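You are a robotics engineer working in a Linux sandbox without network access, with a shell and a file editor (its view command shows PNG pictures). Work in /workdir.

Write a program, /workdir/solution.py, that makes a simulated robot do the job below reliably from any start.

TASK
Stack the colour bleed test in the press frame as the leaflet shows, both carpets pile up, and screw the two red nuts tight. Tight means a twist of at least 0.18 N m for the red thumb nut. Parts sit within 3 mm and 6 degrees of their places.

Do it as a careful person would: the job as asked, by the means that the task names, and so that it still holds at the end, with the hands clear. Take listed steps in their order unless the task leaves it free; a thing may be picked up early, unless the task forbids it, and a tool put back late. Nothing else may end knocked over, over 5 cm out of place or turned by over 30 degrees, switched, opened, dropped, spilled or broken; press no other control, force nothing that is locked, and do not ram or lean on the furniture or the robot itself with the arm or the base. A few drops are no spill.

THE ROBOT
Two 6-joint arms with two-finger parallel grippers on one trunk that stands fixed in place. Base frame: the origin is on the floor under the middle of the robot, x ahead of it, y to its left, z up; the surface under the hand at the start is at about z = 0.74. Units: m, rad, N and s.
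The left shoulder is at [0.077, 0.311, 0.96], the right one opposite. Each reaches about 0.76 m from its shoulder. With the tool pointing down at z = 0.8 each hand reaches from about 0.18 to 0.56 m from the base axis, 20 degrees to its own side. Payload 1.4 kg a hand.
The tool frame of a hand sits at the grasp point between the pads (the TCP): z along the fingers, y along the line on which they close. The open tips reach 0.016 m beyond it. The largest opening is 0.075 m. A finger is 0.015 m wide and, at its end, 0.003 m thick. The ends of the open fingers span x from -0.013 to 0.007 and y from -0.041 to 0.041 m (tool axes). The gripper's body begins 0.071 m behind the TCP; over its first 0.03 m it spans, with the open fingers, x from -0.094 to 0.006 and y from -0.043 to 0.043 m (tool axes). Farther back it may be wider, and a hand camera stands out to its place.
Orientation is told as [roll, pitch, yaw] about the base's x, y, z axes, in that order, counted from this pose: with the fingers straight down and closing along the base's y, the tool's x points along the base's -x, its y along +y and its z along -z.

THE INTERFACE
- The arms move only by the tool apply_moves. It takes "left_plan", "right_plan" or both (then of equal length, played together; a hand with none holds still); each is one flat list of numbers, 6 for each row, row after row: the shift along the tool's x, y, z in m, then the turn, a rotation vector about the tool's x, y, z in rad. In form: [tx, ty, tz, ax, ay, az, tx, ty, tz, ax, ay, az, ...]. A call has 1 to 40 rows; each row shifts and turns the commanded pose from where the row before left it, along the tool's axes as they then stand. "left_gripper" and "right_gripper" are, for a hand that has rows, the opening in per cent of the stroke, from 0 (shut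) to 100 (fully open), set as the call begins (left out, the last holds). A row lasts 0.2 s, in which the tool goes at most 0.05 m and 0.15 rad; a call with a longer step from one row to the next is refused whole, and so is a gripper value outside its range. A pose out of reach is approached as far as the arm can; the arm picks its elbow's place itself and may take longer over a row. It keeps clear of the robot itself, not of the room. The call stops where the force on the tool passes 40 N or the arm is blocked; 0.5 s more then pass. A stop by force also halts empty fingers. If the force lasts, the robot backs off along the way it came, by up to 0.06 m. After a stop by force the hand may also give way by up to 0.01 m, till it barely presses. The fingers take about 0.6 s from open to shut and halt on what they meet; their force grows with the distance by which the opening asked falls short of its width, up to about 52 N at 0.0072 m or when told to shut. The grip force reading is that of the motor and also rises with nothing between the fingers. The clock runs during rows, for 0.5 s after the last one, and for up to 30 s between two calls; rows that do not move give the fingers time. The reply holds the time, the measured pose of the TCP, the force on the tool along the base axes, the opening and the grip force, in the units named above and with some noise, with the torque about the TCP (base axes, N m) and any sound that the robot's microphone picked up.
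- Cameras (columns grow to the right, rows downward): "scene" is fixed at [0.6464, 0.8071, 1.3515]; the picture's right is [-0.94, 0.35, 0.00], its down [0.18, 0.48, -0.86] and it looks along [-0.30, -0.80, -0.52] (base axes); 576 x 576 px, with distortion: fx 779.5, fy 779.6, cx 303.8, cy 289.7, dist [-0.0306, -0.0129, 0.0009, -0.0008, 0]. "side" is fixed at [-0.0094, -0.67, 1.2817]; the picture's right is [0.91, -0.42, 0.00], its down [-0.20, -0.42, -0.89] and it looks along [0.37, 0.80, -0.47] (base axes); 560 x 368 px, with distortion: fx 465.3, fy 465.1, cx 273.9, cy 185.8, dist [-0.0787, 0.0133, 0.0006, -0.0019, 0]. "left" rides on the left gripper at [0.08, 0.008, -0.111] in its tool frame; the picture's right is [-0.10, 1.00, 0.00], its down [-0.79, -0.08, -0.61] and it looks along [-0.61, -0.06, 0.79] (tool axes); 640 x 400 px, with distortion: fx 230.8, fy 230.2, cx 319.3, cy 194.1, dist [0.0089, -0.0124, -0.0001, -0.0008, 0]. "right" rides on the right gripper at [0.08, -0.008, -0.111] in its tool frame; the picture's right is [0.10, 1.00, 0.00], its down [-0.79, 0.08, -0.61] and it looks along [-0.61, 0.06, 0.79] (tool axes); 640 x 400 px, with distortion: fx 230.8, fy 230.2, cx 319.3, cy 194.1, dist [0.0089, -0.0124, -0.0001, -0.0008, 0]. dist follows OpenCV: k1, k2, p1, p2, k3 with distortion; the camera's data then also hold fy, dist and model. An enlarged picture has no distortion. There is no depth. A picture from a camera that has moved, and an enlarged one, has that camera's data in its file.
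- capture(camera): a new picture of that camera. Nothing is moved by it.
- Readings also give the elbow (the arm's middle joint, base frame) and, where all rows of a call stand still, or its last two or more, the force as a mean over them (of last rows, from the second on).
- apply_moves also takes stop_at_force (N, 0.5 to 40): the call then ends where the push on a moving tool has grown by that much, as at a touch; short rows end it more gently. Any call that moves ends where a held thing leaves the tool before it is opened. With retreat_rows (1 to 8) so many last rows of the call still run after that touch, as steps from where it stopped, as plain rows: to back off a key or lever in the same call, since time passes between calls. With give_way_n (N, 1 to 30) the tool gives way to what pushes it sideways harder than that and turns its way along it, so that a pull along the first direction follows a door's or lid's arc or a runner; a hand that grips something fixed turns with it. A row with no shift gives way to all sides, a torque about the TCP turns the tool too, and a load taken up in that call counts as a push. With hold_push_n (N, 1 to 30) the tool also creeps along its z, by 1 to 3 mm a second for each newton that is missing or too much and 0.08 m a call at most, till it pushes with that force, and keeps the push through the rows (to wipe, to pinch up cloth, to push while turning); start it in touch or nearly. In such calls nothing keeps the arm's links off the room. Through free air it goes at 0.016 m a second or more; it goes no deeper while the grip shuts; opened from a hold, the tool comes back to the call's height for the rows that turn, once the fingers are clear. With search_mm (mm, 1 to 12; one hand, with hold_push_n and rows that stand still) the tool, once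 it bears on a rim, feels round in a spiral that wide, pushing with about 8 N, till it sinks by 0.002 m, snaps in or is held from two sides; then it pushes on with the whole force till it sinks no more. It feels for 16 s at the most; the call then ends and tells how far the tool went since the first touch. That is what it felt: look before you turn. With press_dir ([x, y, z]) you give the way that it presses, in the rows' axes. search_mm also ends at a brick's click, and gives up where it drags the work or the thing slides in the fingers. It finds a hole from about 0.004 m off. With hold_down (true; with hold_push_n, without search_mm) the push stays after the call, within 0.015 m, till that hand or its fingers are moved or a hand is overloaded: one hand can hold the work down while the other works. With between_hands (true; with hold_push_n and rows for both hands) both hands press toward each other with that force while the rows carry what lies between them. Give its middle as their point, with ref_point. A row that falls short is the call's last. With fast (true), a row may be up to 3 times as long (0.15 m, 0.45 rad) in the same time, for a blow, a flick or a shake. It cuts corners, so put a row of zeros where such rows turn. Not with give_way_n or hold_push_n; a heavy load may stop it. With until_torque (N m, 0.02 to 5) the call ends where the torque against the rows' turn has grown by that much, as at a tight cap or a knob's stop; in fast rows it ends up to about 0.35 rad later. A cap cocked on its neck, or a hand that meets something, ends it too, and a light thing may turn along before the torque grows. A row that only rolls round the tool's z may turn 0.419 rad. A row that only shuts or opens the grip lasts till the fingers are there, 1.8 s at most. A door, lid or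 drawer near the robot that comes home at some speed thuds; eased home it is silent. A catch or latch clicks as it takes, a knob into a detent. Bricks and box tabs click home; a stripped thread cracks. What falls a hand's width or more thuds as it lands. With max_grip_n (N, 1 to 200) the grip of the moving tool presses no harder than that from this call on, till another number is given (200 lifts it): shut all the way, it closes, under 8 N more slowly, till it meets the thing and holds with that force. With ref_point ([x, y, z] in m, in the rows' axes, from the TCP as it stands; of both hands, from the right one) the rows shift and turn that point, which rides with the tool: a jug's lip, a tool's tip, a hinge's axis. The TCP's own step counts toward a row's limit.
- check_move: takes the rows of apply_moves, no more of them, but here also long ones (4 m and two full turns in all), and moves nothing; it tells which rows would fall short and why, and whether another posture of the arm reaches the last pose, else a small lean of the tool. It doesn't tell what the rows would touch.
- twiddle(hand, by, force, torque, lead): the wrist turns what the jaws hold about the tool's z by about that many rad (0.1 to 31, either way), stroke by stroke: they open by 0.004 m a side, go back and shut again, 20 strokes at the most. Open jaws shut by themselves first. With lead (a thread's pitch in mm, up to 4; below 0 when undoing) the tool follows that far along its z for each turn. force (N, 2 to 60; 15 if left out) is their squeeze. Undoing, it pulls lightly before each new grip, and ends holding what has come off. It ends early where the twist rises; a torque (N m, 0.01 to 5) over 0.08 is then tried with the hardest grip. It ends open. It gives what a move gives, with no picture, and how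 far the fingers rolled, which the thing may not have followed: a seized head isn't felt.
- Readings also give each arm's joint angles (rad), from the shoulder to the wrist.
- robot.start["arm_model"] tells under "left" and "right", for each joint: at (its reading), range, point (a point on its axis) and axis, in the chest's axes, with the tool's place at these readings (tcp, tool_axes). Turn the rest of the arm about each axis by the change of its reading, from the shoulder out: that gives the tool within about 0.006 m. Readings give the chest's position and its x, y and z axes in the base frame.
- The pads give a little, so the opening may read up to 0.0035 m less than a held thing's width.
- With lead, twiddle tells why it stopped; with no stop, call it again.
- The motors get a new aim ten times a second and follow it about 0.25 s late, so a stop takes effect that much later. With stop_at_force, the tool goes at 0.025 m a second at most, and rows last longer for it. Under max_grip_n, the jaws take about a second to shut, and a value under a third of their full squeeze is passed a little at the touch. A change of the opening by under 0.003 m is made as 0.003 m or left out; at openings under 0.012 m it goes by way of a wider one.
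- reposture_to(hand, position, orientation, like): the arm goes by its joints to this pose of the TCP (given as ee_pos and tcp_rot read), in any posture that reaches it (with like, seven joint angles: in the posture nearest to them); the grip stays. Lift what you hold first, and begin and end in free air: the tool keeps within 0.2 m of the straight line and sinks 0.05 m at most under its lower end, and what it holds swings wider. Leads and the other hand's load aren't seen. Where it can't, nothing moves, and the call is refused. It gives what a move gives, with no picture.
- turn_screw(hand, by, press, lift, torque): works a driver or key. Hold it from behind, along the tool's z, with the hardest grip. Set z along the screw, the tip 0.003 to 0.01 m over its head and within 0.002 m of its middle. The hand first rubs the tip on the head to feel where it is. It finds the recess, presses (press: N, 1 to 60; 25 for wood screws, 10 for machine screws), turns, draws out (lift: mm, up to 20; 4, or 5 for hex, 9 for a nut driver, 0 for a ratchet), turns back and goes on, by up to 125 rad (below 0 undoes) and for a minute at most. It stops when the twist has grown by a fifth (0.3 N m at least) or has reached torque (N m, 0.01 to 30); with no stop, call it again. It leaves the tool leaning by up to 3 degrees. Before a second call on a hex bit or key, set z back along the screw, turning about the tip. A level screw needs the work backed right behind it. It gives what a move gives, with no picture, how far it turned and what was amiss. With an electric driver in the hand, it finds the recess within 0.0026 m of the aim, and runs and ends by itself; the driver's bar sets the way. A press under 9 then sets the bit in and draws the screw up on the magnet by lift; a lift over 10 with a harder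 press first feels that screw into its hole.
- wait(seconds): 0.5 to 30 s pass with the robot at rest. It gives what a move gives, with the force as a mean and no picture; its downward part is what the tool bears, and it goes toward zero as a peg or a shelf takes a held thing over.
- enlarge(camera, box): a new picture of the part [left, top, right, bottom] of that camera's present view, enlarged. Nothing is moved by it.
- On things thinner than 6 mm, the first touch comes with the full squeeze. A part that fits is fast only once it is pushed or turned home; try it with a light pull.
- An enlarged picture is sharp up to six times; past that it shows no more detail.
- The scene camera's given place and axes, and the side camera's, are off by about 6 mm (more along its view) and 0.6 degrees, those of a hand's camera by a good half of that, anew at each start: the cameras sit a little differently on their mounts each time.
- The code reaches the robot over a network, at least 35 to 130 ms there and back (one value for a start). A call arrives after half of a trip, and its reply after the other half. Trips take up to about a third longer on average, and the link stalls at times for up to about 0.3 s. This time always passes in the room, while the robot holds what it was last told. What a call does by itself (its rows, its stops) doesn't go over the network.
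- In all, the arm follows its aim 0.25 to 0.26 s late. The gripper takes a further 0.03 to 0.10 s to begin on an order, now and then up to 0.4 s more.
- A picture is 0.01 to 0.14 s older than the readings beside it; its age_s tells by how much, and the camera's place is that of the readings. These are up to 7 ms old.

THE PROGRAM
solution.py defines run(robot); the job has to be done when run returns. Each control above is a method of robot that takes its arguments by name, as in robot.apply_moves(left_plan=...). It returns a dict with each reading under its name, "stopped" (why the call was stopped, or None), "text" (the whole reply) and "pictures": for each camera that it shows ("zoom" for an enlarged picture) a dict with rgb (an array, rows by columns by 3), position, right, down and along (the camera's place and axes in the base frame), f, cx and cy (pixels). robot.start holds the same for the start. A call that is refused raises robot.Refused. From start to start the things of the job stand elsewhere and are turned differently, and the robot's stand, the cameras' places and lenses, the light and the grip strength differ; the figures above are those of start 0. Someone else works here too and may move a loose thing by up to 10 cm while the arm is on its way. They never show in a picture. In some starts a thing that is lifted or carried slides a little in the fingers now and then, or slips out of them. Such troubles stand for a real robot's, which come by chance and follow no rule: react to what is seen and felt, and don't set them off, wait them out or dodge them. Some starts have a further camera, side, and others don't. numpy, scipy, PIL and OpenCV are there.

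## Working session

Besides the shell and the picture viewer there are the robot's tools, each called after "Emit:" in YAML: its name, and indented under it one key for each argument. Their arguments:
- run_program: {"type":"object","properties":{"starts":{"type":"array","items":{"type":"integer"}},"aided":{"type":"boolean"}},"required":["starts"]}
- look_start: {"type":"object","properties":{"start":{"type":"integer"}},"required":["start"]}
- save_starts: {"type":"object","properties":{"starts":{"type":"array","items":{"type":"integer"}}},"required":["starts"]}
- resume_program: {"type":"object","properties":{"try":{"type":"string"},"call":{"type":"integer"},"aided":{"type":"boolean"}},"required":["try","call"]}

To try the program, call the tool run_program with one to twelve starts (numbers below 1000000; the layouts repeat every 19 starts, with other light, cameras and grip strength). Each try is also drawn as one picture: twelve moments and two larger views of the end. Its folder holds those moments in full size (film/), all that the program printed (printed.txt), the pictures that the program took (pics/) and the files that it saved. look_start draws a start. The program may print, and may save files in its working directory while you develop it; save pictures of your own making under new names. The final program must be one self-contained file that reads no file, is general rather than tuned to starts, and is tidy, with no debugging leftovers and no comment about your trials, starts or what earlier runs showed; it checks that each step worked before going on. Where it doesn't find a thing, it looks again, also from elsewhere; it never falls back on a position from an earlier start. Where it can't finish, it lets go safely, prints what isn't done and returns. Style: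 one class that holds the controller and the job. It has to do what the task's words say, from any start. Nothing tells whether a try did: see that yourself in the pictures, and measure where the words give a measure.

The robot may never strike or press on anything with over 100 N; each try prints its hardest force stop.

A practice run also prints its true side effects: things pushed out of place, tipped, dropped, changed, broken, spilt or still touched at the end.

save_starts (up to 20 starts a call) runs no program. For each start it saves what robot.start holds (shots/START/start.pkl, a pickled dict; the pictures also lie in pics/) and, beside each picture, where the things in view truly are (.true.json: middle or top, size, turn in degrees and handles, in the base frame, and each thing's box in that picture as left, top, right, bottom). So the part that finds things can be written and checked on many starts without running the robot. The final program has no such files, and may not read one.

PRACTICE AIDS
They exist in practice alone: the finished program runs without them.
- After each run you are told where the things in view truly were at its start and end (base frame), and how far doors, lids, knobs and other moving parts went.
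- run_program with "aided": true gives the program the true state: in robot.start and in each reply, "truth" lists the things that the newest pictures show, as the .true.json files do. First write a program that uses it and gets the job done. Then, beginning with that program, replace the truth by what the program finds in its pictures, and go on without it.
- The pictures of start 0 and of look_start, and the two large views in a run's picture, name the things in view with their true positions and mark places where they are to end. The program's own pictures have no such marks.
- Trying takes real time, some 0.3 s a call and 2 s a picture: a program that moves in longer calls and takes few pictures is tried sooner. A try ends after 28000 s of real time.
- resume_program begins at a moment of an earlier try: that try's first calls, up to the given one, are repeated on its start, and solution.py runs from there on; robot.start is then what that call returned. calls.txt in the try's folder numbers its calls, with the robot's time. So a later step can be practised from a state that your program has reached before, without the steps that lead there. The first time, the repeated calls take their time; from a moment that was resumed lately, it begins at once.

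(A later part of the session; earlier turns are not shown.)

```bash
cd /workdir && cat core.py
```

```text
"""Stacks the colour bleed test in its press frame and tightens the two thumb nuts.

The arms' readings are some degrees off, so each arm is calibrated on the press frame with its own
hand camera, and every grasp and placement is steered by fitting shape models to fresh pictures.
"""
from contextlib import suppress
from functools import lru_cache
from types import SimpleNamespace

import cv2
import numpy as np
from scipy.ndimage import maximum_filter1d
from scipy.spatial import ConvexHull
from scipy.spatial.transform import Rotation

# ---------------------------------------------------------------------------------------- geometry

UP = np.array([0.0, 0.0, 1.0])
POINTING_DOWN = np.diag([-1.0, 1.0, -1.0])


def rotation(vector):
    vector = np.asarray(vector, float)
    return Rotation.from_rotvec(vector.reshape(-1, 3)).as_matrix().reshape(vector.shape + (3,))


def rotation_vector(matrix):
    return Rotation.from_matrix(matrix.reshape(-1, 3, 3)).as_rotvec().reshape(matrix.shape[:-1])


def pose(place=(0, 0, 0), axes=np.eye(3)):
    place = np.asarray(place, float)
    result = np.zeros(np.broadcast_shapes(place.shape[:-1], axes.shape[:-2]) + (4, 4))
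    result[..., :3, :3], result[..., :3, 3], result[..., 3, 3] = axes, place, 1
    return result


def turn(axis, angle):
    """Pose that turns about the x (0), y (1) or z (2) axis."""
    return pose(axes=rotation(np.multiply.outer(angle, np.eye(3)[axis])))


def inverse(frame):
    axes = np.swapaxes(frame[..., :3, :3], -1, -2)
    return pose(-(axes @ frame[..., :3, 3:])[..., 0], axes)


def carry(frame, points):
    return points @ np.swapaxes(frame[..., :3, :3], -1, -2) + frame[..., None, :3, 3]


def raised(frame, height):
    return pose(np.multiply.outer(height, UP)) @ frame


def nudged(frame, step):
    return pose(frame[:3, 3] + step[:3], rotation(step[3:]) @ frame[:3, :3])


def offset(frame, origin):
    """Shift and turn, in base axes, that lead from origin to frame."""
    turned = frame[..., :3, :3] @ np.swapaxes(origin[..., :3, :3], -1, -2)
    return np.concatenate([frame[..., :3, 3] - origin[..., :3, 3], rotation_vector(turned)], -1)


def heading(frame):
    return np.arctan2(frame[1, 0], frame[0, 0])


def lean(frame):
    return np.arccos(np.clip(frame[2, 2], -1, 1))


def levelled(frame, height):
    return pose([*frame[:2, 3], height]) @ turn(2, heading(frame))


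def points_of(shape):
    return np.vstack([part.points for part in shape])


def box_around(points, margin):
    low, high = points.min(0) - margin, points.max(0) + margin
    return np.array([(x, y, z) for x in (low[0], high[0]) for y in (low[1], high[1]) for z in (low[2], high[2])])


def hand_pose(place, yaw, tilt=0.0):
    """Fingers down, turned by yaw; tilt leans the wrist over to the camera's side."""
    return pose(place) @ turn(2, yaw) @ pose(axes=POINTING_DOWN) @ turn(1, -np.asarray(tilt))


def camera_pose(picture):
    axes = np.array([picture['right'], picture['down'], picture['along']]).T
    return pose(picture['position'], Rotation.from_matrix(axes).as_matrix())


# -------------------------------------------------------------------------------------- kinematics

def arm_chain(model, chest, side):
    """An arm's joint axes and its tool, with all joints at zero."""
    used = [i for i, (low, high) in enumerate(model['range']) if high > low]
    axes = np.array(model['axis'])[used]
    arm = SimpleNamespace(
        side=side, limits=np.array(model['range'])[used], points=np.array(model['point'])[used] + chest,
        axes=axes / np.linalg.norm(axes, axis=1)[:, None],
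        tool=pose(np.add(model['tcp'], chest), Rotation.from_matrix(np.array(model['tool_axes']).T).as_matrix()))
    arm.tool, arm.points, arm.axes = forward(arm, -np.array(model['at'])[used])
    return arm


def forward(arm, joints):
    """Tool pose, joint points and joint axes at these joint angles."""
    chain, points, axes = pose(np.zeros(joints.shape[:-1] + (3,))), [], []
    for i in range(6):
        points.append(carry(chain, arm.points[i][None])[..., 0, :])
        axes.append(chain[..., :3, :3] @ arm.axes[i])
        turned = rotation(joints[..., i, None] * arm.axes[i])
        chain = chain @ pose(arm.points[i] - turned @ arm.points[i], turned)
    return chain @ arm.tool, np.stack(points, -2), np.stack(axes, -2)


def backward(arm, tool):
    """Joint angles, elbow up, for a tool pose. Out of reach the elbow comes out straight."""
    base, shoulder, elbow, wrist, swivel, roll = arm.points
    upper, fore = elbow[2] - shoulder[2], np.hypot(*(wrist - elbow)[[0, 2]])
    x, z = tool[..., :3, 0], tool[..., :3, 2]
    centre = (tool[..., :3, 3] - abs(arm.tool[1, 3] - base[1]) * z - (arm.tool[0, 3] - roll[0]) * x
              - [base[0], base[1], shoulder[2]])
    azimuth = np.arctan2(centre[..., 1], centre[..., 0])
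    across = np.stack([-np.sin(azimuth), np.cos(azimuth), 0 * azimuth], -1)
    pitch = np.arctan2((z * np.cross(across, UP)).sum(-1), z[..., 2]) % (2 * np.pi)
    out = np.hypot(centre[..., 0], centre[..., 1]) - (shoulder[0] - base[0]) - (swivel[2] - wrist[2]) * np.sin(pitch)
    high = centre[..., 2] - (swivel[2] - wrist[2]) * np.cos(pitch)
    bend = np.arccos(np.clip((out ** 2 + high ** 2 - upper ** 2 - fore ** 2) / (2 * upper * fore), -1, 1))
    second = np.arctan2(out, high) - np.arctan2(fore * np.sin(bend), upper + fore * np.cos(bend))
    third = bend + np.arctan2(elbow[0] - wrist[0], wrist[2] - elbow[2])
    hinge = np.cross(across, z)
    twist = np.arctan2((np.cross(x, hinge) * z).sum(-1), (x * hinge).sum(-1))
    swing = np.arcsin(np.clip((z * across).sum(-1), -1, 1))
    return np.stack([-arm.side * azimuth, second, third, pitch - second - third,
                     np.pi / 2 + arm.side * swing, arm.side * twist], -1)


def joints_for(arm, tool):
    joints = backward(arm, tool)
    return 2 * joints - backward(arm, forward(arm, joints)[0])


def within_reach(arm, joints, margin=0.06):
    return (((joints > arm.limits[:, 0] + margin) & (joints < arm.limits[:, 1] - margin)).all(-1)
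            & (joints[..., 2] > 0.42 + margin) & (joints[..., 2] < 2.6))


def paced(arm, knots, speed):
    """Joint angles, one set a row, along straight legs between knots, with a soft start and end."""
    fine = np.vstack([knots[:1]] + [np.linspace(a, b, 9)[1:] for a, b in zip(knots, knots[1:])])
    tools = forward(arm, fine)[0]
    steps = offset(tools[1:], tools[:-1])
    lengths = np.maximum(np.linalg.norm(steps[:, :3], axis=1) / speed, np.linalg.norm(steps[:, 3:], axis=1) / 0.125)
    along = np.r_[0, np.cumsum(lengths + 1e-9)]
    count = int(np.ceil(along[-1])) + 2 * (along[-1] > 2)
    pace = np.minimum(np.minimum(np.arange(count) + 1, count - np.arange(count)) / 3, 1)
    marks = np.cumsum(pace) / pace.sum() * along[-1]
    return np.stack([np.interp(marks, along, column) for column in fine.T], 1)


def gravity_torques(arm, joints, payload):
    tool, points, axes = forward(arm, joints)
    masses = [(1.2, points[..., 2, :], 2), (1.0, points[..., 3, :], 3),
              (1.1, carry(tool, np.array([[-0.04, 0, -0.13]]))[..., 0, :], 6), (payload, tool[..., :3, 3], 6)]
    torques = np.zeros(joints.shape)
    for mass, place, borne_by in masses:
        levers = (np.cross(UP, place[..., None, :] - points) * axes).sum(-1)
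        torques[..., :borne_by] += (9.81 * np.asarray(mass)[..., None] * levers)[..., :borne_by]
    return torques


MIDDLE_POSTURE = np.array([0.4, 0.7, 1.3, 0.8, 1.5, 0.0])


def corrected(arm, errors, joints, ways, payload):
    """The true tool pose, given the joints' zeros, gains, flex and backlash, and the gripper's and arm's seats."""
    zeros, gains, flex, backlash, seat, foot = np.split(errors, 6, -1)
    true_joints = (joints + zeros + gains * (joints - MIDDLE_POSTURE) + flex * gravity_torques(arm, joints, payload)
                   - backlash * ways)
    foot = pose(arm.points[0] + foot[..., :3], rotation(foot[..., 3:])) @ pose(-arm.points[0])
    return foot @ forward(arm, true_joints)[0] @ pose(seat[..., :3], rotation(seat[..., 3:]))


# ------------------------------------------------------------------------------------------ shapes

NOTHING, DARK, METAL, RED, BLUE, AMBER, FELT, PLAIN, HAND = range(9)


def solid(corners, material, weight=1.0, spacing=0.003, above=-1.0):
    """A convex solid: its planes, and samples of those edges that lie higher than `above`."""
    corners = np.array(corners, float)
    hull = ConvexHull(corners)
    normals, samples = hull.equations[:, :3], [np.zeros((0, 13))]
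    for i, triangle in enumerate(hull.simplices):
        for k, j in enumerate(hull.neighbors[i]):
            if j > i and normals[i] @ normals[j] < 1 - 1e-6:
                a, b = corners[np.delete(triangle, k)]
                length = np.linalg.norm(b - a)
                count = max(1, round(length / spacing))
                shared = np.r_[(b - a) / length, normals[i], normals[j], weight * min(1, 2 * length / count / spacing)]
                samples.append(np.c_[a + np.outer((np.arange(count) + 0.5) / count, b - a), np.tile(shared, (count, 1))])
    samples = np.vstack(samples)
    return SimpleNamespace(points=np.vstack([corners[::1 + len(corners) // 32], samples[::1 + len(samples) // 120, :3]]),
                           planes=np.unique(hull.equations.round(6), axis=0), material=material,
                           edges=samples[(samples[:, 2] > above) & (samples[:, 12] > 0)])


def block(xs, ys, zs, material, **options):
    return solid([(x, y, z) for x in xs for y in ys for z in zs], material, **options)


def slab(half_width, half_length, zs, material, x=0.0, **options):
    return block((x - half_width, x + half_width), (-half_length, half_length), zs, material, **options)


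def drum(radii, zs, material, y=0.0, sides=32, **options):
    """A round solid with one radius, or with a radius for each height."""
    angles = np.arange(sides) * 2 * np.pi / sides
    return solid([(r * np.cos(a), y + r * np.sin(a), z) for r, z in np.broadcast(radii, zs) for a in angles], material, **options)


PLATE_TOP, GUIDE_TOP, THREAD_TOP, STUD_TOP, STUD_Y = 0.015, 0.051, 0.070, 0.086, 0.072
BAR_THICKNESS, BAR_TOP = 0.01, 0.062
TIP = 0.016
OPENING = 0.075


def frame_shape():
    shape, floor = [slab(0.0415, 0.0893, (0, 0.0145), METAL, spacing=0.005, above=0.0144)], 0.0157
    for end in (1, -1):
        shape.append(block((-0.0267, 0.0267), (end * 0.0512, end * 0.0548), (floor, GUIDE_TOP), DARK))
        for side in (1, -1):
            shape.append(block((side * 0.0233, side * 0.0267), (end * 0.0374, end * 0.0548), (floor, GUIDE_TOP), DARK))
        shape.append(drum((0.0039, 0.0039, 0.003), (floor, 0.0845, STUD_TOP), METAL, end * STUD_Y, sides=20, weight=0.7))
    return shape


def carpet_shape(colour):
    return [slab(0.021, 0.0487, (0.0035, 0.0083), colour, spacing=0.002), slab(0.022, 0.05, (0, 0.003), PLAIN, weight=0)]


def plate_shape():
    return [slab(0.0218, 0.0496, (0.0006, 0.0059), AMBER, spacing=0.002)]


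def felt_shape(width=0.044):
    return [slab(width / 2, 0.05, (0, 0.0057), FELT, spacing=0.002)]


def bar_shape():
    top = BAR_THICKNESS - 0.0001
    return [slab(0.0219, 0.0879, (0.0006, top), METAL), drum(0.005, (top, 0.0272), METAL, sides=20, weight=0.4)] + [
        drum(0.0048, (top - 1e-4, top + 5e-5), DARK, end * STUD_Y, sides=20, weight=2, above=top) for end in (1, -1)]


def load_shape():
    return [drum(0.0248, (0.0008, 0.0402), DARK, sides=64), drum(0.008, (0.0402, 0.0512), DARK),
            drum(0.0117, (0.0512, 0.0616), DARK)]


def nut_shape():
    return [drum(0.0138, (0.008, 0.0198), RED, sides=48, spacing=0.0015), drum(0.0084, (0.0007, 0.008), RED),
            drum(0.0044, (0.0197, 0.01985), DARK, sides=24, above=0.0198, spacing=0.0015)]


FINGER = [(0.0, -0.004, 0.0, 0.00285), (0.025, -0.026, 0.00035, 0.0075), (0.072, -0.064, 0.003, 0.027)]


def finger_shape(opening, material, margin=0.0, cut=0.0, **options):
    """Both fingers, cut short by some length. FINGER lists height over the tip, back edge, inner face and outer face."""
    shape = []
    for side in (1, -1):
        rings = [[(x, side * (y + opening / 2), TIP - max(height, cut) + margin) for x in (0.006 + margin, back - margin)
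                  for y in (inner - margin, outer + margin)] for height, back, inner, outer in FINGER]
        shape += [solid(low + high, material, **options) for low, high in zip(rings, rings[1:])]
    return shape


@lru_cache(maxsize=64)
def hand_shape(opening, margin=0.0, cut=0.0):
    return finger_shape(opening, HAND, margin, cut, spacing=0.004) + [
        slab(0.035 + margin, opening / 2 + 0.026, (-0.072, -0.056), HAND, x=-0.029, spacing=0.008),
        slab(0.05 + margin, 0.044, (-0.2, -0.071), HAND, x=-0.044, spacing=0.015),
        block((0, 0.097), (-0.021, 0.021), (-0.128, -0.098), HAND, spacing=0.008)]


def finger_tips(opening):
    return np.array([(x, y, TIP) for x in (0.006, FINGER[0][1]) for y in (opening / 2, -opening / 2)])


def distance(shape, points):
    return np.min([(points @ part.planes[:, :3].T + part.planes[:, 3]).max(-1).min(-1) for part in shape], 0)


def clearance(shape, places, scene, most=0.05):
    """The least gap between a shape at each of some poses and a scene of (shape, pose) pairs."""
    gaps, own = np.full(len(places), most), points_of(shape)
    for other, place in scene:
        relative, theirs = inverse(place) @ places, points_of(other)
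        moved = carry(relative, own)
        near = ((moved.max(1) > theirs.min(0) - most) & (moved.min(1) < theirs.max(0) + most)).all(1)
        if near.any():
            gaps[near] = np.min([gaps[near], distance(other, moved[near]),
                                 distance(shape, carry(inverse(relative[near]), theirs))], 0)
    return gaps


# ------------------------------------------------------------------------------------------ vision

EDGE_SIGNS = {AMBER: (0, 0, -1), BLUE: (0, 0, 1), RED: (0, 1, 0), DARK: (-1, 0, 0)}


def prepared(picture, camera, blinds):
    """An undistorted picture in channels of brightness, redness and blueness, with its camera and the robot's parts."""
    lens = np.array([[picture['f'], 0, picture['cx']], [0, picture.get('fy', picture['f']), picture['cy']], [0, 0, 1]])
    rgb = np.ascontiguousarray(picture['rgb'])
    if picture.get('dist') is not None:
        rgb = cv2.undistort(rgb, lens, np.array(picture['dist'], float))
    red, green, blue = cv2.split(cv2.GaussianBlur(rgb.astype(np.float32), (0, 0), 0.8))
    total = red + green + blue + 30
    channels = cv2.merge([total / 3, 2 * (red - green) / total, 3 * (blue - (red + green) / 2) / total])
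    tints = cv2.merge([np.log(total / 3), np.log((red + 8) / (green + 8)), np.log((blue + 8) / (green + 8))])
    return SimpleNamespace(rgb=rgb, channels=channels, tints=tints, focal=lens[[0, 1], [0, 1]], centre=lens[:2, 2],
                           camera=camera, blinds=blinds)


def pixels(view, points):
    local = carry(inverse(view.camera), points)
    return local[:, :2] / np.maximum(local[:, 2:], 1e-3) * view.focal + view.centre, local[:, 2]


def inside(view, spots, border=3):
    return ((spots > border) & (spots < np.array(view.rgb.shape[1::-1]) - 1 - border)).all(-1)


def sample(image, spots):
    spots = spots.astype(np.float32)
    return cv2.remap(image, spots[..., 0], spots[..., 1], cv2.INTER_LINEAR, borderMode=cv2.BORDER_REPLICATE)


def cast(view, scene, spots):
    """Depth, material and surface normal met at each pixel, in a scene of (shape, pose) pairs."""
    rays = np.c_[(spots - view.centre) / view.focal, np.ones(len(spots))] @ view.camera[:3, :3].T
    depth, material, normal = np.full(len(rays), np.inf), np.zeros(len(rays), int), np.zeros((len(rays), 3))
    for shape, place in scene:
        eye, local = carry(inverse(place), view.camera[None, :3, 3])[0], rays @ place[:3, :3]
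        for part in shape:
            rate = local @ part.planes[:, :3].T + 1e-12
            crossing = -(part.planes @ np.r_[eye, 1]) / rate
            entries = np.where(rate < 0, crossing, -np.inf)
            entry = entries.max(1)
            hit = (entry > 0) & (entry < depth) & (entry < np.where(rate < 0, np.inf, crossing).min(1))
            depth[hit], material[hit] = entry[hit], part.material
            normal[hit] = part.planes[entries[hit].argmax(1), :3]
    return depth, material, normal


def outline(view, shape, place, others):
    """The edge points of a shape that the view should show, and how they move with the shape's pose."""
    edges = np.vstack([part.edges for part in shape])
    to_eye = carry(inverse(place), view.camera[None, :3, 3]) - edges[:, :3]
    first, second = (to_eye * edges[:, 6:9]).sum(1) > 0, (to_eye * edges[:, 9:12]).sum(1) > 0
    edges = edges[(first != second) | (first & ((edges[:, 6:9] * edges[:, 9:12]).sum(1) < 0.8))]
    points = carry(place, edges[:, :3])
    spots, depth = pixels(view, points)
    along = pixels(view, points + 1e-4 * edges[:, 3:6] @ place[:3, :3].T)[0] - spots
    length = np.linalg.norm(along, axis=1) + 1e-9
    normals = np.c_[-along[:, 1], along[:, 0]] / length[:, None]
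    weights = edges[:, 12] * np.clip(length * depth / (1e-4 * view.focal[0]), 0, 1)
    scene = [(shape, place)] + others + view.blinds
    met, material, face = (a.reshape((3, len(spots)) + a.shape[1:]) for a in cast(
        view, scene, np.vstack([spots - 1.5 * normals, spots + 1.5 * normals, spots])))
    creased = ((face[0] * face[1]).sum(1) < 0.8) & np.isin(material[0], (METAL, FELT))
    keep = (inside(view, spots) & (depth > 0.02) & (met[2] > depth - 0.001) & (material != HAND).all(0)
            & ((material[0] != material[1]) | creased))
    slope = np.c_[normals * view.focal, -(normals * (spots - view.centre)).sum(1)] / depth[:, None]
    slope = slope @ view.camera[:3, :3].T
    return SimpleNamespace(view=view, spots=spots[keep], normals=normals[keep], sides=material[:2, keep],
                           weights=weights[keep], slopes=np.c_[slope, np.cross(points - place[:3, 3], slope)][keep])


def outlines(views, shape, place, others):
    """The outlines in those views that show a shape, with all their points' slopes and weights."""
    lines = [line for line in (outline(view, shape, place, others) for view in views) if len(line.spots) >= 10]
    return (lines, np.vstack([np.zeros((0, 6))] + [line.slopes for line in lines]),
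            np.concatenate([[]] + [line.weights + 1e-9 for line in lines]))


def edge_strengths(line, reach):
    """How much each pixel across each outline point looks like the expected edge."""
    steps = np.arange(-reach - 1, reach + 2)[None, :, None] * line.normals[:, None]
    along = line.normals[:, ::-1] * [1, -1]
    strips = sum(sample(line.view.channels, (line.spots + k * along)[:, None] + steps) for k in (-2, 0, 2)) / 3
    change = strips[:, 2:] - strips[:, :-2]
    change[..., 0] *= 1.7 / (cv2.blur(strips[..., 0], (15, 1))[:, 1:-1] + 10)
    strengths = np.linalg.norm(change, axis=2)
    for material, sign in EDGE_SIGNS.items():
        for side, way in zip(line.sides, (-1, 1)):
            strengths[side == material] = np.maximum(0, way * change[side == material] @ np.array(sign, np.float32))
    return strengths


def edge_candidates(strengths):
    """Offsets and merits of the four clearest edges across each outline point."""
    middle = strengths[:, 1:-1]
    peaks = np.where((middle > strengths[:, :-2]) & (middle >= strengths[:, 2:]), middle, 0)
    rows, best = np.arange(len(peaks))[:, None], np.argsort(-peaks, 1)[:, :4]
    before, at, after = (strengths[rows, best + k] for k in range(3))
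    shift = np.clip(0.5 * (before - after) / np.minimum(before - 2 * at + after, -1e-9), -0.5, 0.5)
    height = peaks[rows, best]
    merit = (height / (height + 0.05)) ** 2 * np.sqrt(height / (height[:, :1] + 1e-9))
    return best + 1 + shift - strengths.shape[1] // 2, merit


def spread(shift, turned, axes=np.eye(3)):
    """Square root of a pose's covariance, from its deviations along and about some axes."""
    result = np.zeros((6, 6))
    result[:3, :3], result[3:, 3:] = axes * shift, axes * turned
    return result


def hunt(views, shape, place, others, doubt):
    """The pose, among many drawn from the doubt about it, whose outline lies best on edges."""
    lines, slopes, weights = outlines(views, shape, place, others)
    if not lines:
        return place
    pick, random = slice(None, None, 1 + len(weights) // 300), np.random.default_rng(0)
    slopes = slopes[pick] @ doubt
    reach = int(np.clip(3 * np.linalg.norm(slopes, axis=1).max(), 5, 150))
    strengths = np.vstack([edge_strengths(line, reach) for line in lines])[pick]
    strengths = strengths / (strengths + 0.15)
    best = np.zeros((1, 6))
    for width, keep in zip(np.geomspace(1.1, 0.06, 6), (100, 60, 40, 20, 10, 1)):
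        tries = np.vstack([best, best[random.integers(len(best), size=3000)] + random.normal(0, width, (3000, 6))])
        slack = 1 + 2 * int(width * reach / 15)
        widened = cv2.blur(maximum_filter1d(strengths, slack, axis=1), (slack + 2, 1))
        found = np.take_along_axis(widened, np.clip((slopes @ tries.T).round().astype(int) + reach, 0, 2 * reach), 1)
        best = tries[np.argsort(0.003 * (tries ** 2).sum(1) - np.average(found, 0, weights[pick]))[:keep]]
    return nudged(place, doubt @ best[0])


def fit(views, shape, guess, others, doubt):
    """Fits a shape's pose to some views. The score is the share of its outline found on edges."""
    place = hunt(views, shape, guess, others, doubt)
    if np.linalg.norm(offset(place, guess) * [1, 1, 1, 0.05, 0.05, 0.05]) > 0.004:
        place = hunt(views, shape, place, others, doubt / 3)
    prior = np.linalg.inv(doubt @ doubt.T)
    for reach in (7, 4, 2.5):
        lines, slopes, weights = outlines(views, shape, place, others)
        if not lines:
            return SimpleNamespace(pose=guess, score=0.0, information=np.zeros((6, 6)))
        offsets, merits = edge_candidates(np.vstack([edge_strengths(line, int(1.5 * reach) + 2) for line in lines]))
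        step, drift = np.zeros(6), offset(place, guess)
        for width in np.geomspace(0.7 * reach, 0.35 * reach, 6):
            odds = merits * np.exp(-0.5 * ((offsets - (slopes @ step)[:, None]) / width) ** 2)
            support = odds.sum(1) / (odds.sum(1) + 0.1)
            aims = (odds * offsets).sum(1) / (odds.sum(1) + 1e-12)
            pull = slopes.T * weights * support * 0.2 / width ** 2
            information = pull @ slopes
            step = np.linalg.solve(information + prior, pull @ aims - prior @ drift)
        place = nudged(place, step)
    return SimpleNamespace(pose=place, score=np.average(support, weights=weights), information=information)


def best_of(fits):
    return max(fits, key=lambda found: found.score, default=SimpleNamespace(score=0.0))


GRID_STEP = 0.003
GRID = np.stack(np.meshgrid(np.arange(0.13, 0.8, GRID_STEP), np.arange(-0.48, 0.48, GRID_STEP), indexing='ij'), -1)


def top_view(view, height):
    """A view's tints on a level grid at some height, and where on the grid they can be seen."""
    spots, depth = pixels(view, np.c_[GRID.reshape(-1, 2), np.full(GRID[..., 0].size, height)])
    spots, depth = spots.reshape(GRID.shape), depth.reshape(GRID.shape[:2])
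    if not hasattr(view, 'free'):
        coarse = np.stack(np.meshgrid(*(np.arange(2, size, 4) for size in view.rgb.shape[1::-1])), -1)
        hidden = cast(view, view.blinds, coarse.reshape(-1, 2))[1].reshape(coarse.shape[:2]) == HAND
        view.free = cv2.resize(1 - cv2.dilate(hidden.astype(np.float32), None, iterations=2), view.rgb.shape[1::-1])
    return sample(view.tints, spots), inside(view, spots) & (depth > 0.02) & (sample(view.free, spots) > 0.9)


def likeness(tints, colour):
    return np.exp(-0.5 * (((tints - colour[0]) / colour[1]) ** 2).sum(-1) ** 2 / 4)


def shows(views, kind, place):
    """Whether some view shows a kind's colour where the top of a thing of that kind would be."""
    points = carry(place, np.c_[kind.probes[0], np.full(len(kind.probes[0]), kind.top)])
    return any(likeness(sample(view.tints, pixels(view, points)[0][None]) - view.table, kind.colour).mean() > 0.4
               for view in views if inside(view, pixels(view, points)[0]).all())


def oblong_probes(half_width, half_length):
    """Probe points within an oblong, and in a group outside each of its sides."""
    marks = np.linspace(-1, 1, 5)
    inner = [(x * (half_width - 0.005), y * (half_length - 0.006)) for x in marks[::2] for y in marks]
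    outer = [[(side * (half_width + 0.007), 0.8 * half_length * mark) for mark in marks] for side in (1, -1)] + [
        [(0.7 * half_width * mark, side * (half_length + 0.007)) for mark in marks] for side in (1, -1)]
    return np.array(inner), np.array(outer), np.radians(np.arange(-90, 90, 4))


def ring_probes(inner_radius, outer_radius):
    ring = np.stack([np.cos(np.arange(16) * np.pi / 8), np.sin(np.arange(16) * np.pi / 8)], 1)
    return ring * inner_radius, ring[None] * outer_radius, np.zeros(1)


def candidates(views, kind, foot, count=4):
    """The places where the views, laid over each other, best show a kind of thing standing at some height."""
    total, weight = np.zeros(GRID.shape[:2]), np.full(GRID.shape[:2], 1e-6)
    for view in views:
        tints, seen = top_view(view, foot + kind.top)
        share = seen / (((GRID - view.camera[:2, 3]) ** 2).sum(-1) + 0.05) ** 2
        total, weight = total + share * likeness(tints - view.table, kind.colour), weight + share
    merged = np.where(weight > 1e-3, total / weight, 0.3).astype(np.float32)
    cells = np.argwhere(cv2.blur(merged * (weight > 1e-3), (7, 7)) > 0.35)[:, ::-1]
    cells = cells[::1 + len(cells) // 30000]
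    if not len(cells):
        return []
    inner, outer, yaws = kind.probes
    scores = []
    for yaw in yaws:
        values = [sample(merged, cells[:, None] + (points @ turn(2, yaw)[:2, :2].T)[:, ::-1] / GRID_STEP).mean(1)
                  for points in [inner, *outer]]
        scores.append(values[0] - 0.5 * np.max(values[1:], 0) - 0.5 * np.mean(values[1:], 0))
    places, best, found = GRID[cells[:, 1], cells[:, 0]], np.max(scores, 0), []
    while len(found) < count and best.max() > 0.25:
        i = best.argmax()
        found.append((best[i], pose([*places[i], foot]) @ turn(2, yaws[np.argmax(scores, 0)[i]])))
        best = np.where(np.linalg.norm(places - places[i], axis=1) < 0.027, 0, best)
    return found
```

```bash
cd /workdir && cat job_a.py
```

```text
# --------------------------------------------------------------------------------------------- job

TABLE = 0.74
REST_TOP = 0.012
WRIST_RADIUS = 0.07
JOINT_STIFFNESS = np.array([80.0, 80, 80, 40, 20, 20])
ARM_ERRORS = np.r_[[0] * 12, [0, 0.001, 0, 0.015, 0.025, 0], [0.002, 0.001, 0, 0, 0.001, 0], [0] * 9, [0, -0.008, 0]]
ARM_DOUBT = np.r_[[0.03, 0.02, 0.025, 0.04, 0.03, 0.05], [0.007] * 6, [0, 0.002, 0.004, 0.015, 0.015, 0.005],
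                  [0.001] * 6, [0.001] * 3, [0.006] * 3, [0.002] * 3, [0.007, 0.007, 0]]
FRAME_DOUBT = np.array([0.05, 0.05, 0.002, 0, 0, 0.2])
FRAME_VIEWS = [(0, 0, 0, 0.17), (40, 15, 0, 0.16), (20, 25, 0.7, 0.18), (-10, 10, -0.8, 0.18), (-45, -10, 0, 0.14),
               (-45, 35, 0, 0.16), (-90, 5, 0.6, 0.17), (-90, 30, 0, 0.17), (-90, 15, 0, 0.13)]
TABLE_VIEWS = [(0.42, 0.20, 0.96, 0, 10), (0.37, 0.02, 0.95, -70, 15), (0.33, 0.24, 0.95, -90, 5), (0.30, 0.18, 0.94, 0, -8)]


def kind(name, shape, colour, latitude, top, probes, **more):
    return SimpleNamespace(name=name, shape=shape, colour=np.array([colour, latitude]), top=top, probes=probes,
                           hover=points_of(shape)[:, 2].max() + 0.03, **more)


PAD = dict(probes=oblong_probes(0.022, 0.05), width=0.044, grip_foot=0.001, grip_force=14, mass=0.0, symmetry=2,
           grip_yaws=np.radians([90, 270]), grip_shifts=np.arange(-3, 4) * 0.008, feet=(REST_TOP, 0))
ROUND = dict(grip_yaws=np.arange(24) * np.pi / 12, grip_shifts=np.zeros(1), feet=(0,))
FRAME = kind('press frame', frame_shape(), (-0.3, -0.06, 0.16), (1.1, 0.07, 0.055), 0.014, oblong_probes(0.042, 0.09))
LEAFLET = kind('leaflet', [solid([(x, y, z) for x, z in ((0, 0), (0.193, 0.265), (0.193, 0)) for y in (-0.6, 0.6)], PLAIN,
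                                 spacing=0.05)], (0.25, -0.06, 0.12), (0.4, 0.07, 0.05), 0.0,
               (np.array([(x, y) for x in (0.003, 0.009) for y in np.linspace(-0.18, 0.18, 13)]),
                np.array([[(-0.005, y) for y in np.linspace(-0.18, 0.18, 13)]]), np.radians(np.arange(-24, 25, 1.5))))
RED_CARPET = kind('red carpet', carpet_shape(RED), (-0.8, 0.55, 0.16), (0.45, 0.2, 0.09), 0.01, **PAD)
BLUE_CARPET = kind('blue carpet', carpet_shape(BLUE), (-0.7, -0.17, 0.53), (0.5, 0.12, 0.16), 0.01, **PAD)
FELT_PAD = kind('white felt', felt_shape(), (0.3, -0.06, 0.125), (0.3, 0.07, 0.045), 0.006, **PAD)
AMBER_PLATE = kind('amber plate', plate_shape(), (-0.12, 0.17, -0.85), (0.45, 0.15, 0.3), 0.006, **PAD)
BAR = kind('pressure bar', bar_shape(), (0.15, -0.07, 0.17), (0.45, 0.07, 0.06), BAR_THICKNESS, oblong_probes(0.022, 0.088),
           width=0.01, grip_foot=BAR_THICKNESS + 0.003, grip_force=40, mass=0.17, symmetry=2, **ROUND)
LOAD = kind('press load', load_shape(), (-0.95, -0.06, 0.16), (0.4, 0.09, 0.1), 0.04, ring_probes(0.018, 0.034),
            width=0.05, grip_foot=0.012, grip_force=200, mass=0.65, symmetry=24, **ROUND)
NUT = kind('thumb nut', nut_shape(), (-0.4, 0.78, 0.04), (0.45, 0.28, 0.1), 0.02, ring_probes(0.009, 0.021),
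           width=0.028, grip_foot=0.004, grip_force=20, mass=0.0, symmetry=24, **ROUND)
# The leaflet's order: each part, its seat's y and z in the frame, and the height of the guides, studs or peg that take it.
STACK = [(RED_CARPET, 0, PLATE_TOP, GUIDE_TOP), (FELT_PAD, 0, 0.025, GUIDE_TOP), (AMBER_PLATE, 0, 0.031, GUIDE_TOP),
         (BLUE_CARPET, 0, 0.037, GUIDE_TOP), (FELT_PAD, 0, 0.0465, GUIDE_TOP), (BAR, 0, BAR_TOP - BAR_THICKNESS, STUD_TOP),
         (LOAD, 0, BAR_TOP, BAR_TOP + 0.02), (NUT, STUD_Y, THREAD_TOP, STUD_TOP), (NUT, -STUD_Y, THREAD_TOP, STUD_TOP)]
FREE_TURNS = 6.7
TIGHT = 0.35
ATTEMPTS = 8
RAILS = [block((-0.04, 0.04), (end * 0.03, end * 0.04), (0, REST_TOP), PLAIN, spacing=0.01) for end in (1, -1)]
LINK = [slab(0.05, 0.05, (-0.05, 0.05), HAND, spacing=0.05)]


class Trouble(Exception):
    """A step did not work out."""


class BleedTestJob:
    def __init__(self, robot):
        self.robot, self.reading = robot, robot.start
        self.hands = [self.new_hand('left', 1), self.new_hand('right', -1)]
        self.frame, self.frame_guess, self.frame_lost = None, None, False
        self.things = [SimpleNamespace(kind=part, shape=part.shape, target=pose((0, y, z)), entry=rim - z, pose=None,
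                                       lost=True, seat=None, turns=0.0) for part, y, z, rim in STACK]
        self.table = ([block((0, 1), (-1, 1), (TABLE - 0.2, TABLE), PLAIN, spacing=1)], np.eye(4))
        self.trunk = ([block((-0.1, 0.145), (-0.41, 0.41), (0.793, 0.858), HAND, spacing=0.01)], np.eye(4))
        self.leaflet, self.rails = [], []

    def new_hand(self, name, side):
        start = self.robot.start
        hand = SimpleNamespace(
            name=name, side=side, arm=arm_chain(start['arm_model'][name], start['chest position'], side),
            errors=ARM_ERRORS, sightings=[], ways=np.zeros(6), payload=0.0, held=None, grip=None, opening=OPENING,
            parked=False)
        hand.command = hand.goal = self.read_pose(hand)
        hand.joints = joints_for(hand.arm, hand.command)
        hand.mount = hand.stated_mount = inverse(hand.command) @ camera_pose(start['pictures'][name])
        return hand

    def other(self, hand):
        return self.hands[hand is self.hands[0]]

    # ----------------------------------------------------------------------------- the arms' true poses

    def read_pose(self, hand):
        axes = Rotation.from_euler('xyz', self.reading[hand.name + '_tcp_rot']).as_matrix() @ POINTING_DOWN
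        return pose(self.reading[hand.name + '_ee_pos'], axes)

    def note_pose(self, hand, read):
        """Takes over a pose read from the motors, and tells how far the tool has moved."""
        before, hand.joints = hand.joints, joints_for(hand.arm, read)
        hand.ways = np.clip(hand.ways + (hand.joints - before) / 0.002, -1, 1)
        return np.linalg.norm(read[:3, 3] - forward(hand.arm, before)[0][:3, 3])

    def tool(self, hand, joints=None):
        """Where the tool truly is at these joint readings, or at the present ones."""
        return corrected(hand.arm, hand.errors, hand.joints if joints is None else joints, hand.ways, hand.payload)

    def aim(self, hand, tool):
        """The joint readings that put the tool truly at this pose."""
        joints = wanted = backward(hand.arm, tool)
        for _ in range(4):
            joints = joints + wanted - backward(hand.arm, self.tool(hand, joints))
        return joints

    def calibrate(self):
        """Fits both arms' errors and the frame's pose to all sightings of the frame."""
        doubt, count = np.r_[FRAME_DOUBT, ARM_DOUBT, ARM_DOUBT], len(ARM_DOUBT)
        expected = np.r_[np.zeros(6), ARM_ERRORS, ARM_ERRORS]

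        def misfits(errors):
            frames = pose(self.frame_guess[:3, 3] + errors[:, :3], rotation(errors[:, 3:6]) @ self.frame_guess[:3, :3])
            parts = []
            for i, hand in enumerate(self.hands):
                if hand.sightings:
                    joints, ways, seen, whitening = map(np.array, zip(*hand.sightings))
                    own = errors[:, None, 6 + i * count:6 + (i + 1) * count]
                    found = corrected(hand.arm, own, joints, ways, 0.0) @ hand.mount @ seen
                    parts.append((whitening @ offset(found, frames[:, None])[..., None])[..., 0])
            return np.concatenate(parts, 1)

        scaled = np.r_[offset(self.frame, self.frame_guess), self.hands[0].errors, self.hands[1].errors]
        scaled = (scaled - expected) / np.maximum(doubt, 1e-9)
        for round_ in range(4):
            values = misfits(expected + (scaled + 1e-3 * np.eye(len(doubt) + 1, len(doubt), -1)) * doubt)
            trust = 1 / np.sqrt(1 + (round_ > 1) * (values[0] ** 2).sum(1, keepdims=True) / 25)
            slopes = ((values[1:] - values[0]) * trust).reshape(len(doubt), -1) / 1e-3
            scaled -= np.linalg.solve(slopes @ slopes.T + np.eye(len(doubt)), slopes @ (values[0] * trust).ravel() + scaled)
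        frame_step, self.hands[0].errors, self.hands[1].errors = np.split(expected + scaled * doubt, [6, 6 + count])
        self.frame = nudged(self.frame_guess, frame_step)

    # ------------------------------------------------------------------------------------------ moving

    def note(self, hand, reading):
        self.reading, hand.opening = reading, reading[hand.name + '_gripper_width']
        return self.note_pose(hand, self.read_pose(hand))

    def send(self, hand, commands, opening=None, **options):
        """Leads the commanded pose through these poses. Tells whether the call ran to its end."""
        rows = options[hand.name + '_plan'] = []
        reached = hand.command
        for command in commands:
            step = offset(inverse(reached) @ command, np.eye(4)).round(4)
            reached = reached @ pose(step[:3], rotation(step[3:]))
            rows += step.tolist()
        if opening is not None:
            options[hand.name + '_gripper'] = float(np.clip(100 * opening / OPENING, 0, 100))
        try:
            self.note(hand, self.robot.apply_moves(**options))
        except self.robot.Refused as refusal:
            raise Trouble(f'a move was refused: {refusal}') from refusal
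        finished = not self.reading['stopped'] and 'out of reach' not in self.reading['text']
        hand.command = reached if finished else self.read_pose(hand)
        hand.parked = False
        if 'left the tool' in (self.reading['stopped'] or ''):
            self.note(hand, self.robot.wait(seconds=1.5))
        self.check_held(hand)
        return finished

    def check_held(self, hand):
        if hand.held and hand.opening < 0.7 * hand.held.kind.width:
            raise Trouble(f'the {self.forget_held(hand).kind.name} slipped out of the fingers')

    def forget_held(self, hand):
        thing = hand.held
        thing.pose, thing.shape, hand.held, hand.payload = self.place_of(thing), thing.kind.shape, None, 0.0
        return thing

    def squeeze(self, hand, opening, **options):
        self.send(hand, hand.command[None], opening, **options)

    def follow(self, hand, path, speed=0.03, **options):
        """Moves through a list of joint readings, allowing for the sag under the payload."""
        path = np.atleast_2d(path)
        sag = (gravity_torques(hand.arm, path, hand.payload) - gravity_torques(hand.arm, path, 0.0)) / JOINT_STIFFNESS
        knots = np.vstack([joints_for(hand.arm, hand.command), path - sag])
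        commands = forward(hand.arm, paced(hand.arm, knots, speed))[0]
        hand.goal = self.tool(hand, path[-1])
        return all(self.send(hand, rows, **options) for rows in np.array_split(commands, 1 + len(commands) // 40))

    def descend(self, hand, goal, gain=0.7, speed=0.01):
        """Moves straight to a near goal, making up for a share of the lag behind the last goal.

        It never turns back upward, for the joints' friction would swallow the next steps down.
        """
        change = offset(goal, hand.goal) + gain * offset(hand.goal, self.tool(hand))
        change[2] = min(change[2], 0)
        joints = joints_for(hand.arm, hand.command)
        end = joints + self.aim(hand, nudged(self.tool(hand), change)) - hand.joints
        hand.goal = goal
        self.send(hand, forward(hand.arm, paced(hand.arm, np.array([joints, end]), speed))[0])

    def wiggle(self, hand, radius):
        """Circles about the commanded pose with a slight twist, so that what the hand holds can slip home."""
        angles = np.arange(1, 25) * np.pi / 6
        swell = radius * np.minimum(1, 2 * np.sin(angles / 4))
        circle = np.c_[np.cos(angles), np.sin(angles), np.zeros((24, 3)), 3 * np.sin(1.5 * angles)] * swell[:, None]
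        self.send(hand, np.array([nudged(hand.command, point) for point in circle]))

    # ------------------------------------------------------------------------------------------ seeing

    def snap(self, hand, points=None):
        """A picture from the hand's camera at rest, enlarged on some points if they are given."""
        for _ in range(4):
            if self.note(hand, self.robot.wait(seconds=0.5)) < 0.0008:
                break
        self.check_held(hand)
        if points is None:
            picture = self.robot.capture(camera=hand.name)['pictures'][hand.name]
        else:
            lens = self.robot.start['pictures'][hand.name]
            local = carry(inverse(self.tool(hand) @ hand.mount), points)
            spots = local[:, :2] / np.maximum(local[:, 2:], 0.02) * lens['f'] + [lens['cx'], lens['cy']]
            size = np.array(lens['rgb'].shape[1::-1])
            low, high = np.clip(spots.min(0) - 8, 0, size), np.clip(spots.max(0) + 8, 0, size)
            half = size * np.clip(max(((high - low) / size).max(), 0.048 / local[:, 2].mean()), 0.18, 1) / 2
            middle = np.clip((low + high) / 2, half, size - half)
            box = np.r_[middle - half, middle + half].round().astype(int).tolist()
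            picture = self.robot.enlarge(camera=hand.name, box=box)['pictures']['zoom']
        self.note_pose(hand, camera_pose(picture) @ inverse(hand.stated_mount))
        return prepared(picture, self.tool(hand) @ hand.mount, self.blinds())

    def close_up(self, hand, shape, place, margin):
        return self.snap(hand, carry(place, box_around(points_of(shape), margin)))

    def overview(self, hand):
        """A whole picture, ready to be searched for things."""
        view = self.snap(hand)
        tints, seen = top_view(view, TABLE)
        bare = seen & (abs(GRID[..., 0] - 0.39) < 0.11) & (abs(GRID[..., 1]) < 0.33)
        view.table = np.median(tints[bare if bare.sum() > 500 else seen], 0)
        return view

    def place_of(self, thing):
        for hand in self.hands:
            if hand.held is thing:
                return self.tool(hand) @ hand.grip
        if thing.seat is not None:
            return self.frame @ thing.seat
        return None if thing.lost else thing.pose

    def parts(self, without=None):
        """Shapes and poses of the frame and of all parts whose places are known."""
        listed = [(FRAME, FRAME.shape, self.frame)] + [(t, t.shape, self.place_of(t)) for t in self.things]
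        return [(shape, place) for item, shape, place in listed if item is not without and place is not None]

    def blinds(self):
        """The parts of the robot that can hide things from a camera."""
        return [self.trunk] + [(hand_shape(hand.opening, 0.0015), self.tool(hand)) for hand in self.hands if not hand.parked]

    def sight_fingers(self, hand):
        """Where the fingers lie from where the camera's mount puts them, in tool axes."""
        shape = finger_shape(hand.opening, DARK, spacing=0.0015, above=-0.04)
        view = self.snap(hand, carry(self.tool(hand), box_around(np.vstack([part.edges[:, :3] for part in shape]), 0.004)))
        view.blinds = []
        found = fit([view], shape, self.tool(hand), [], spread([0.003] * 3, [0.003] * 3))
        return (inverse(self.tool(hand)) @ found.pose)[:3, 3]

    # ------------------------------------------------------------------------------------- first looks

    def station(self, hand, place, yaw, tilt, sight=(0, 0, 0)):
        """Goes where a line of sight from the tool meets a place, leaning over further if the reach needs it."""
        for more in range(0, 31, 5):
            turned = hand_pose(place, np.radians(yaw) * hand.side, np.radians(tilt + more))
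            away = turned[:3, :3] @ [sight[0], sight[1] * hand.side, 1]
            joints = self.aim(hand, pose(away * sight[2] / away[2]) @ turned)
            if within_reach(hand.arm, joints) and self.room(hand, joints[None], hand_shape(OPENING), self.obstacles()) > 0.015:
                self.travel(hand, self.tool(hand, joints), opening=OPENING)
                return True
        return False

    def tour(self, hand):
        """Yields views of the table from several places."""
        for x, y, z, yaw, tilt in TABLE_VIEWS:
            if self.station(hand, (x, y * hand.side, z), yaw, tilt):
                yield self.overview(hand)

    def find_frame(self, hand):
        for view in self.tour(hand):
            best = best_of(fit([view], FRAME.shape, place, [], spread([0.012] * 3, [0.04, 0.04, 0.08]))
                           for _, place in candidates([view], FRAME, TABLE))
            if best.score > 0.7:
                flipped = self.frame is not None and abs(offset(best.pose, self.frame)[5]) > np.pi / 2
                return best.pose @ turn(2, np.pi * flipped)
        raise Trouble(f'the {hand.name} camera did not find the press frame')

    def learn_arm(self, hand):
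        """Looks at the frame from several sides, to calibrate the arm and its camera."""
        fingers, expected = [], self.find_frame(hand)
        if self.frame is None:
            self.frame = self.frame_guess = levelled(expected, TABLE)
        for yaw, tilt, aside, height in FRAME_VIEWS:
            if not self.station(hand, [*expected[:2, 3], TABLE], yaw, tilt, (0.3, aside, height)):
                continue
            wide = 1 / (1 + len(hand.sightings)) ** 0.6
            view = self.close_up(hand, FRAME.shape, expected, 0.02 * wide)
            found = fit([view], FRAME.shape, expected, [], spread([0.012 * wide] * 3, [0.04 * wide] * 3))
            if found.score > 0.7:
                covariance = np.linalg.inv(found.information + np.eye(6)) + np.diag([0.0003 ** 2] * 3 + [0.002 ** 2] * 3)
                hand.sightings.append((hand.joints, hand.ways, inverse(view.camera) @ found.pose,
                                       np.linalg.inv(np.linalg.cholesky(covariance))))
                self.calibrate()
                expected = self.frame
            if len(fingers) < 3:
                fingers.append(self.sight_fingers(hand))
        if len(hand.sightings) < 4:
            raise Trouble(f'the {hand.name} camera could not make out the press frame')
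        hand.mount = pose(-np.median(fingers, 0)) @ hand.mount
        self.calibrate()

    def survey(self):
        """Calibrates the arms, and notes where the parts, their rests and the leaflet stand."""
        views = []
        for hand in self.hands:
            self.learn_arm(hand)
            views += self.tour(hand)
            self.leaflet = [(LEAFLET.shape, place) for _, place in candidates(views, LEAFLET, TABLE, 1)]
        for thing in self.things:
            for place in self.likely_places(thing, views, thing.kind.feet[:1])[:1]:
                thing.pose, thing.lost = place, False
                if thing.kind.feet[0] == REST_TOP:
                    self.rails.append((RAILS, raised(place, -REST_TOP)))
        left, right = self.things[-2:]
        if not right.lost and left.pose[1, 3] < right.pose[1, 3]:
            left.pose, right.pose = right.pose, left.pose

    def likely_places(self, thing, views, feet):
        """Places that look like the thing and are taken neither by another part nor by the leaflet."""
        found = sorted((item for foot in feet for item in candidates(views, thing.kind, TABLE + foot)), key=lambda item: -item[0])
        taken = self.parts(thing) + self.leaflet
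        return [place for _, place in found
                if all(distance(shape, carry(inverse(other), raised(place, 0.003)[None, :3, 3])) > 0.005 for shape, other in taken)]
```

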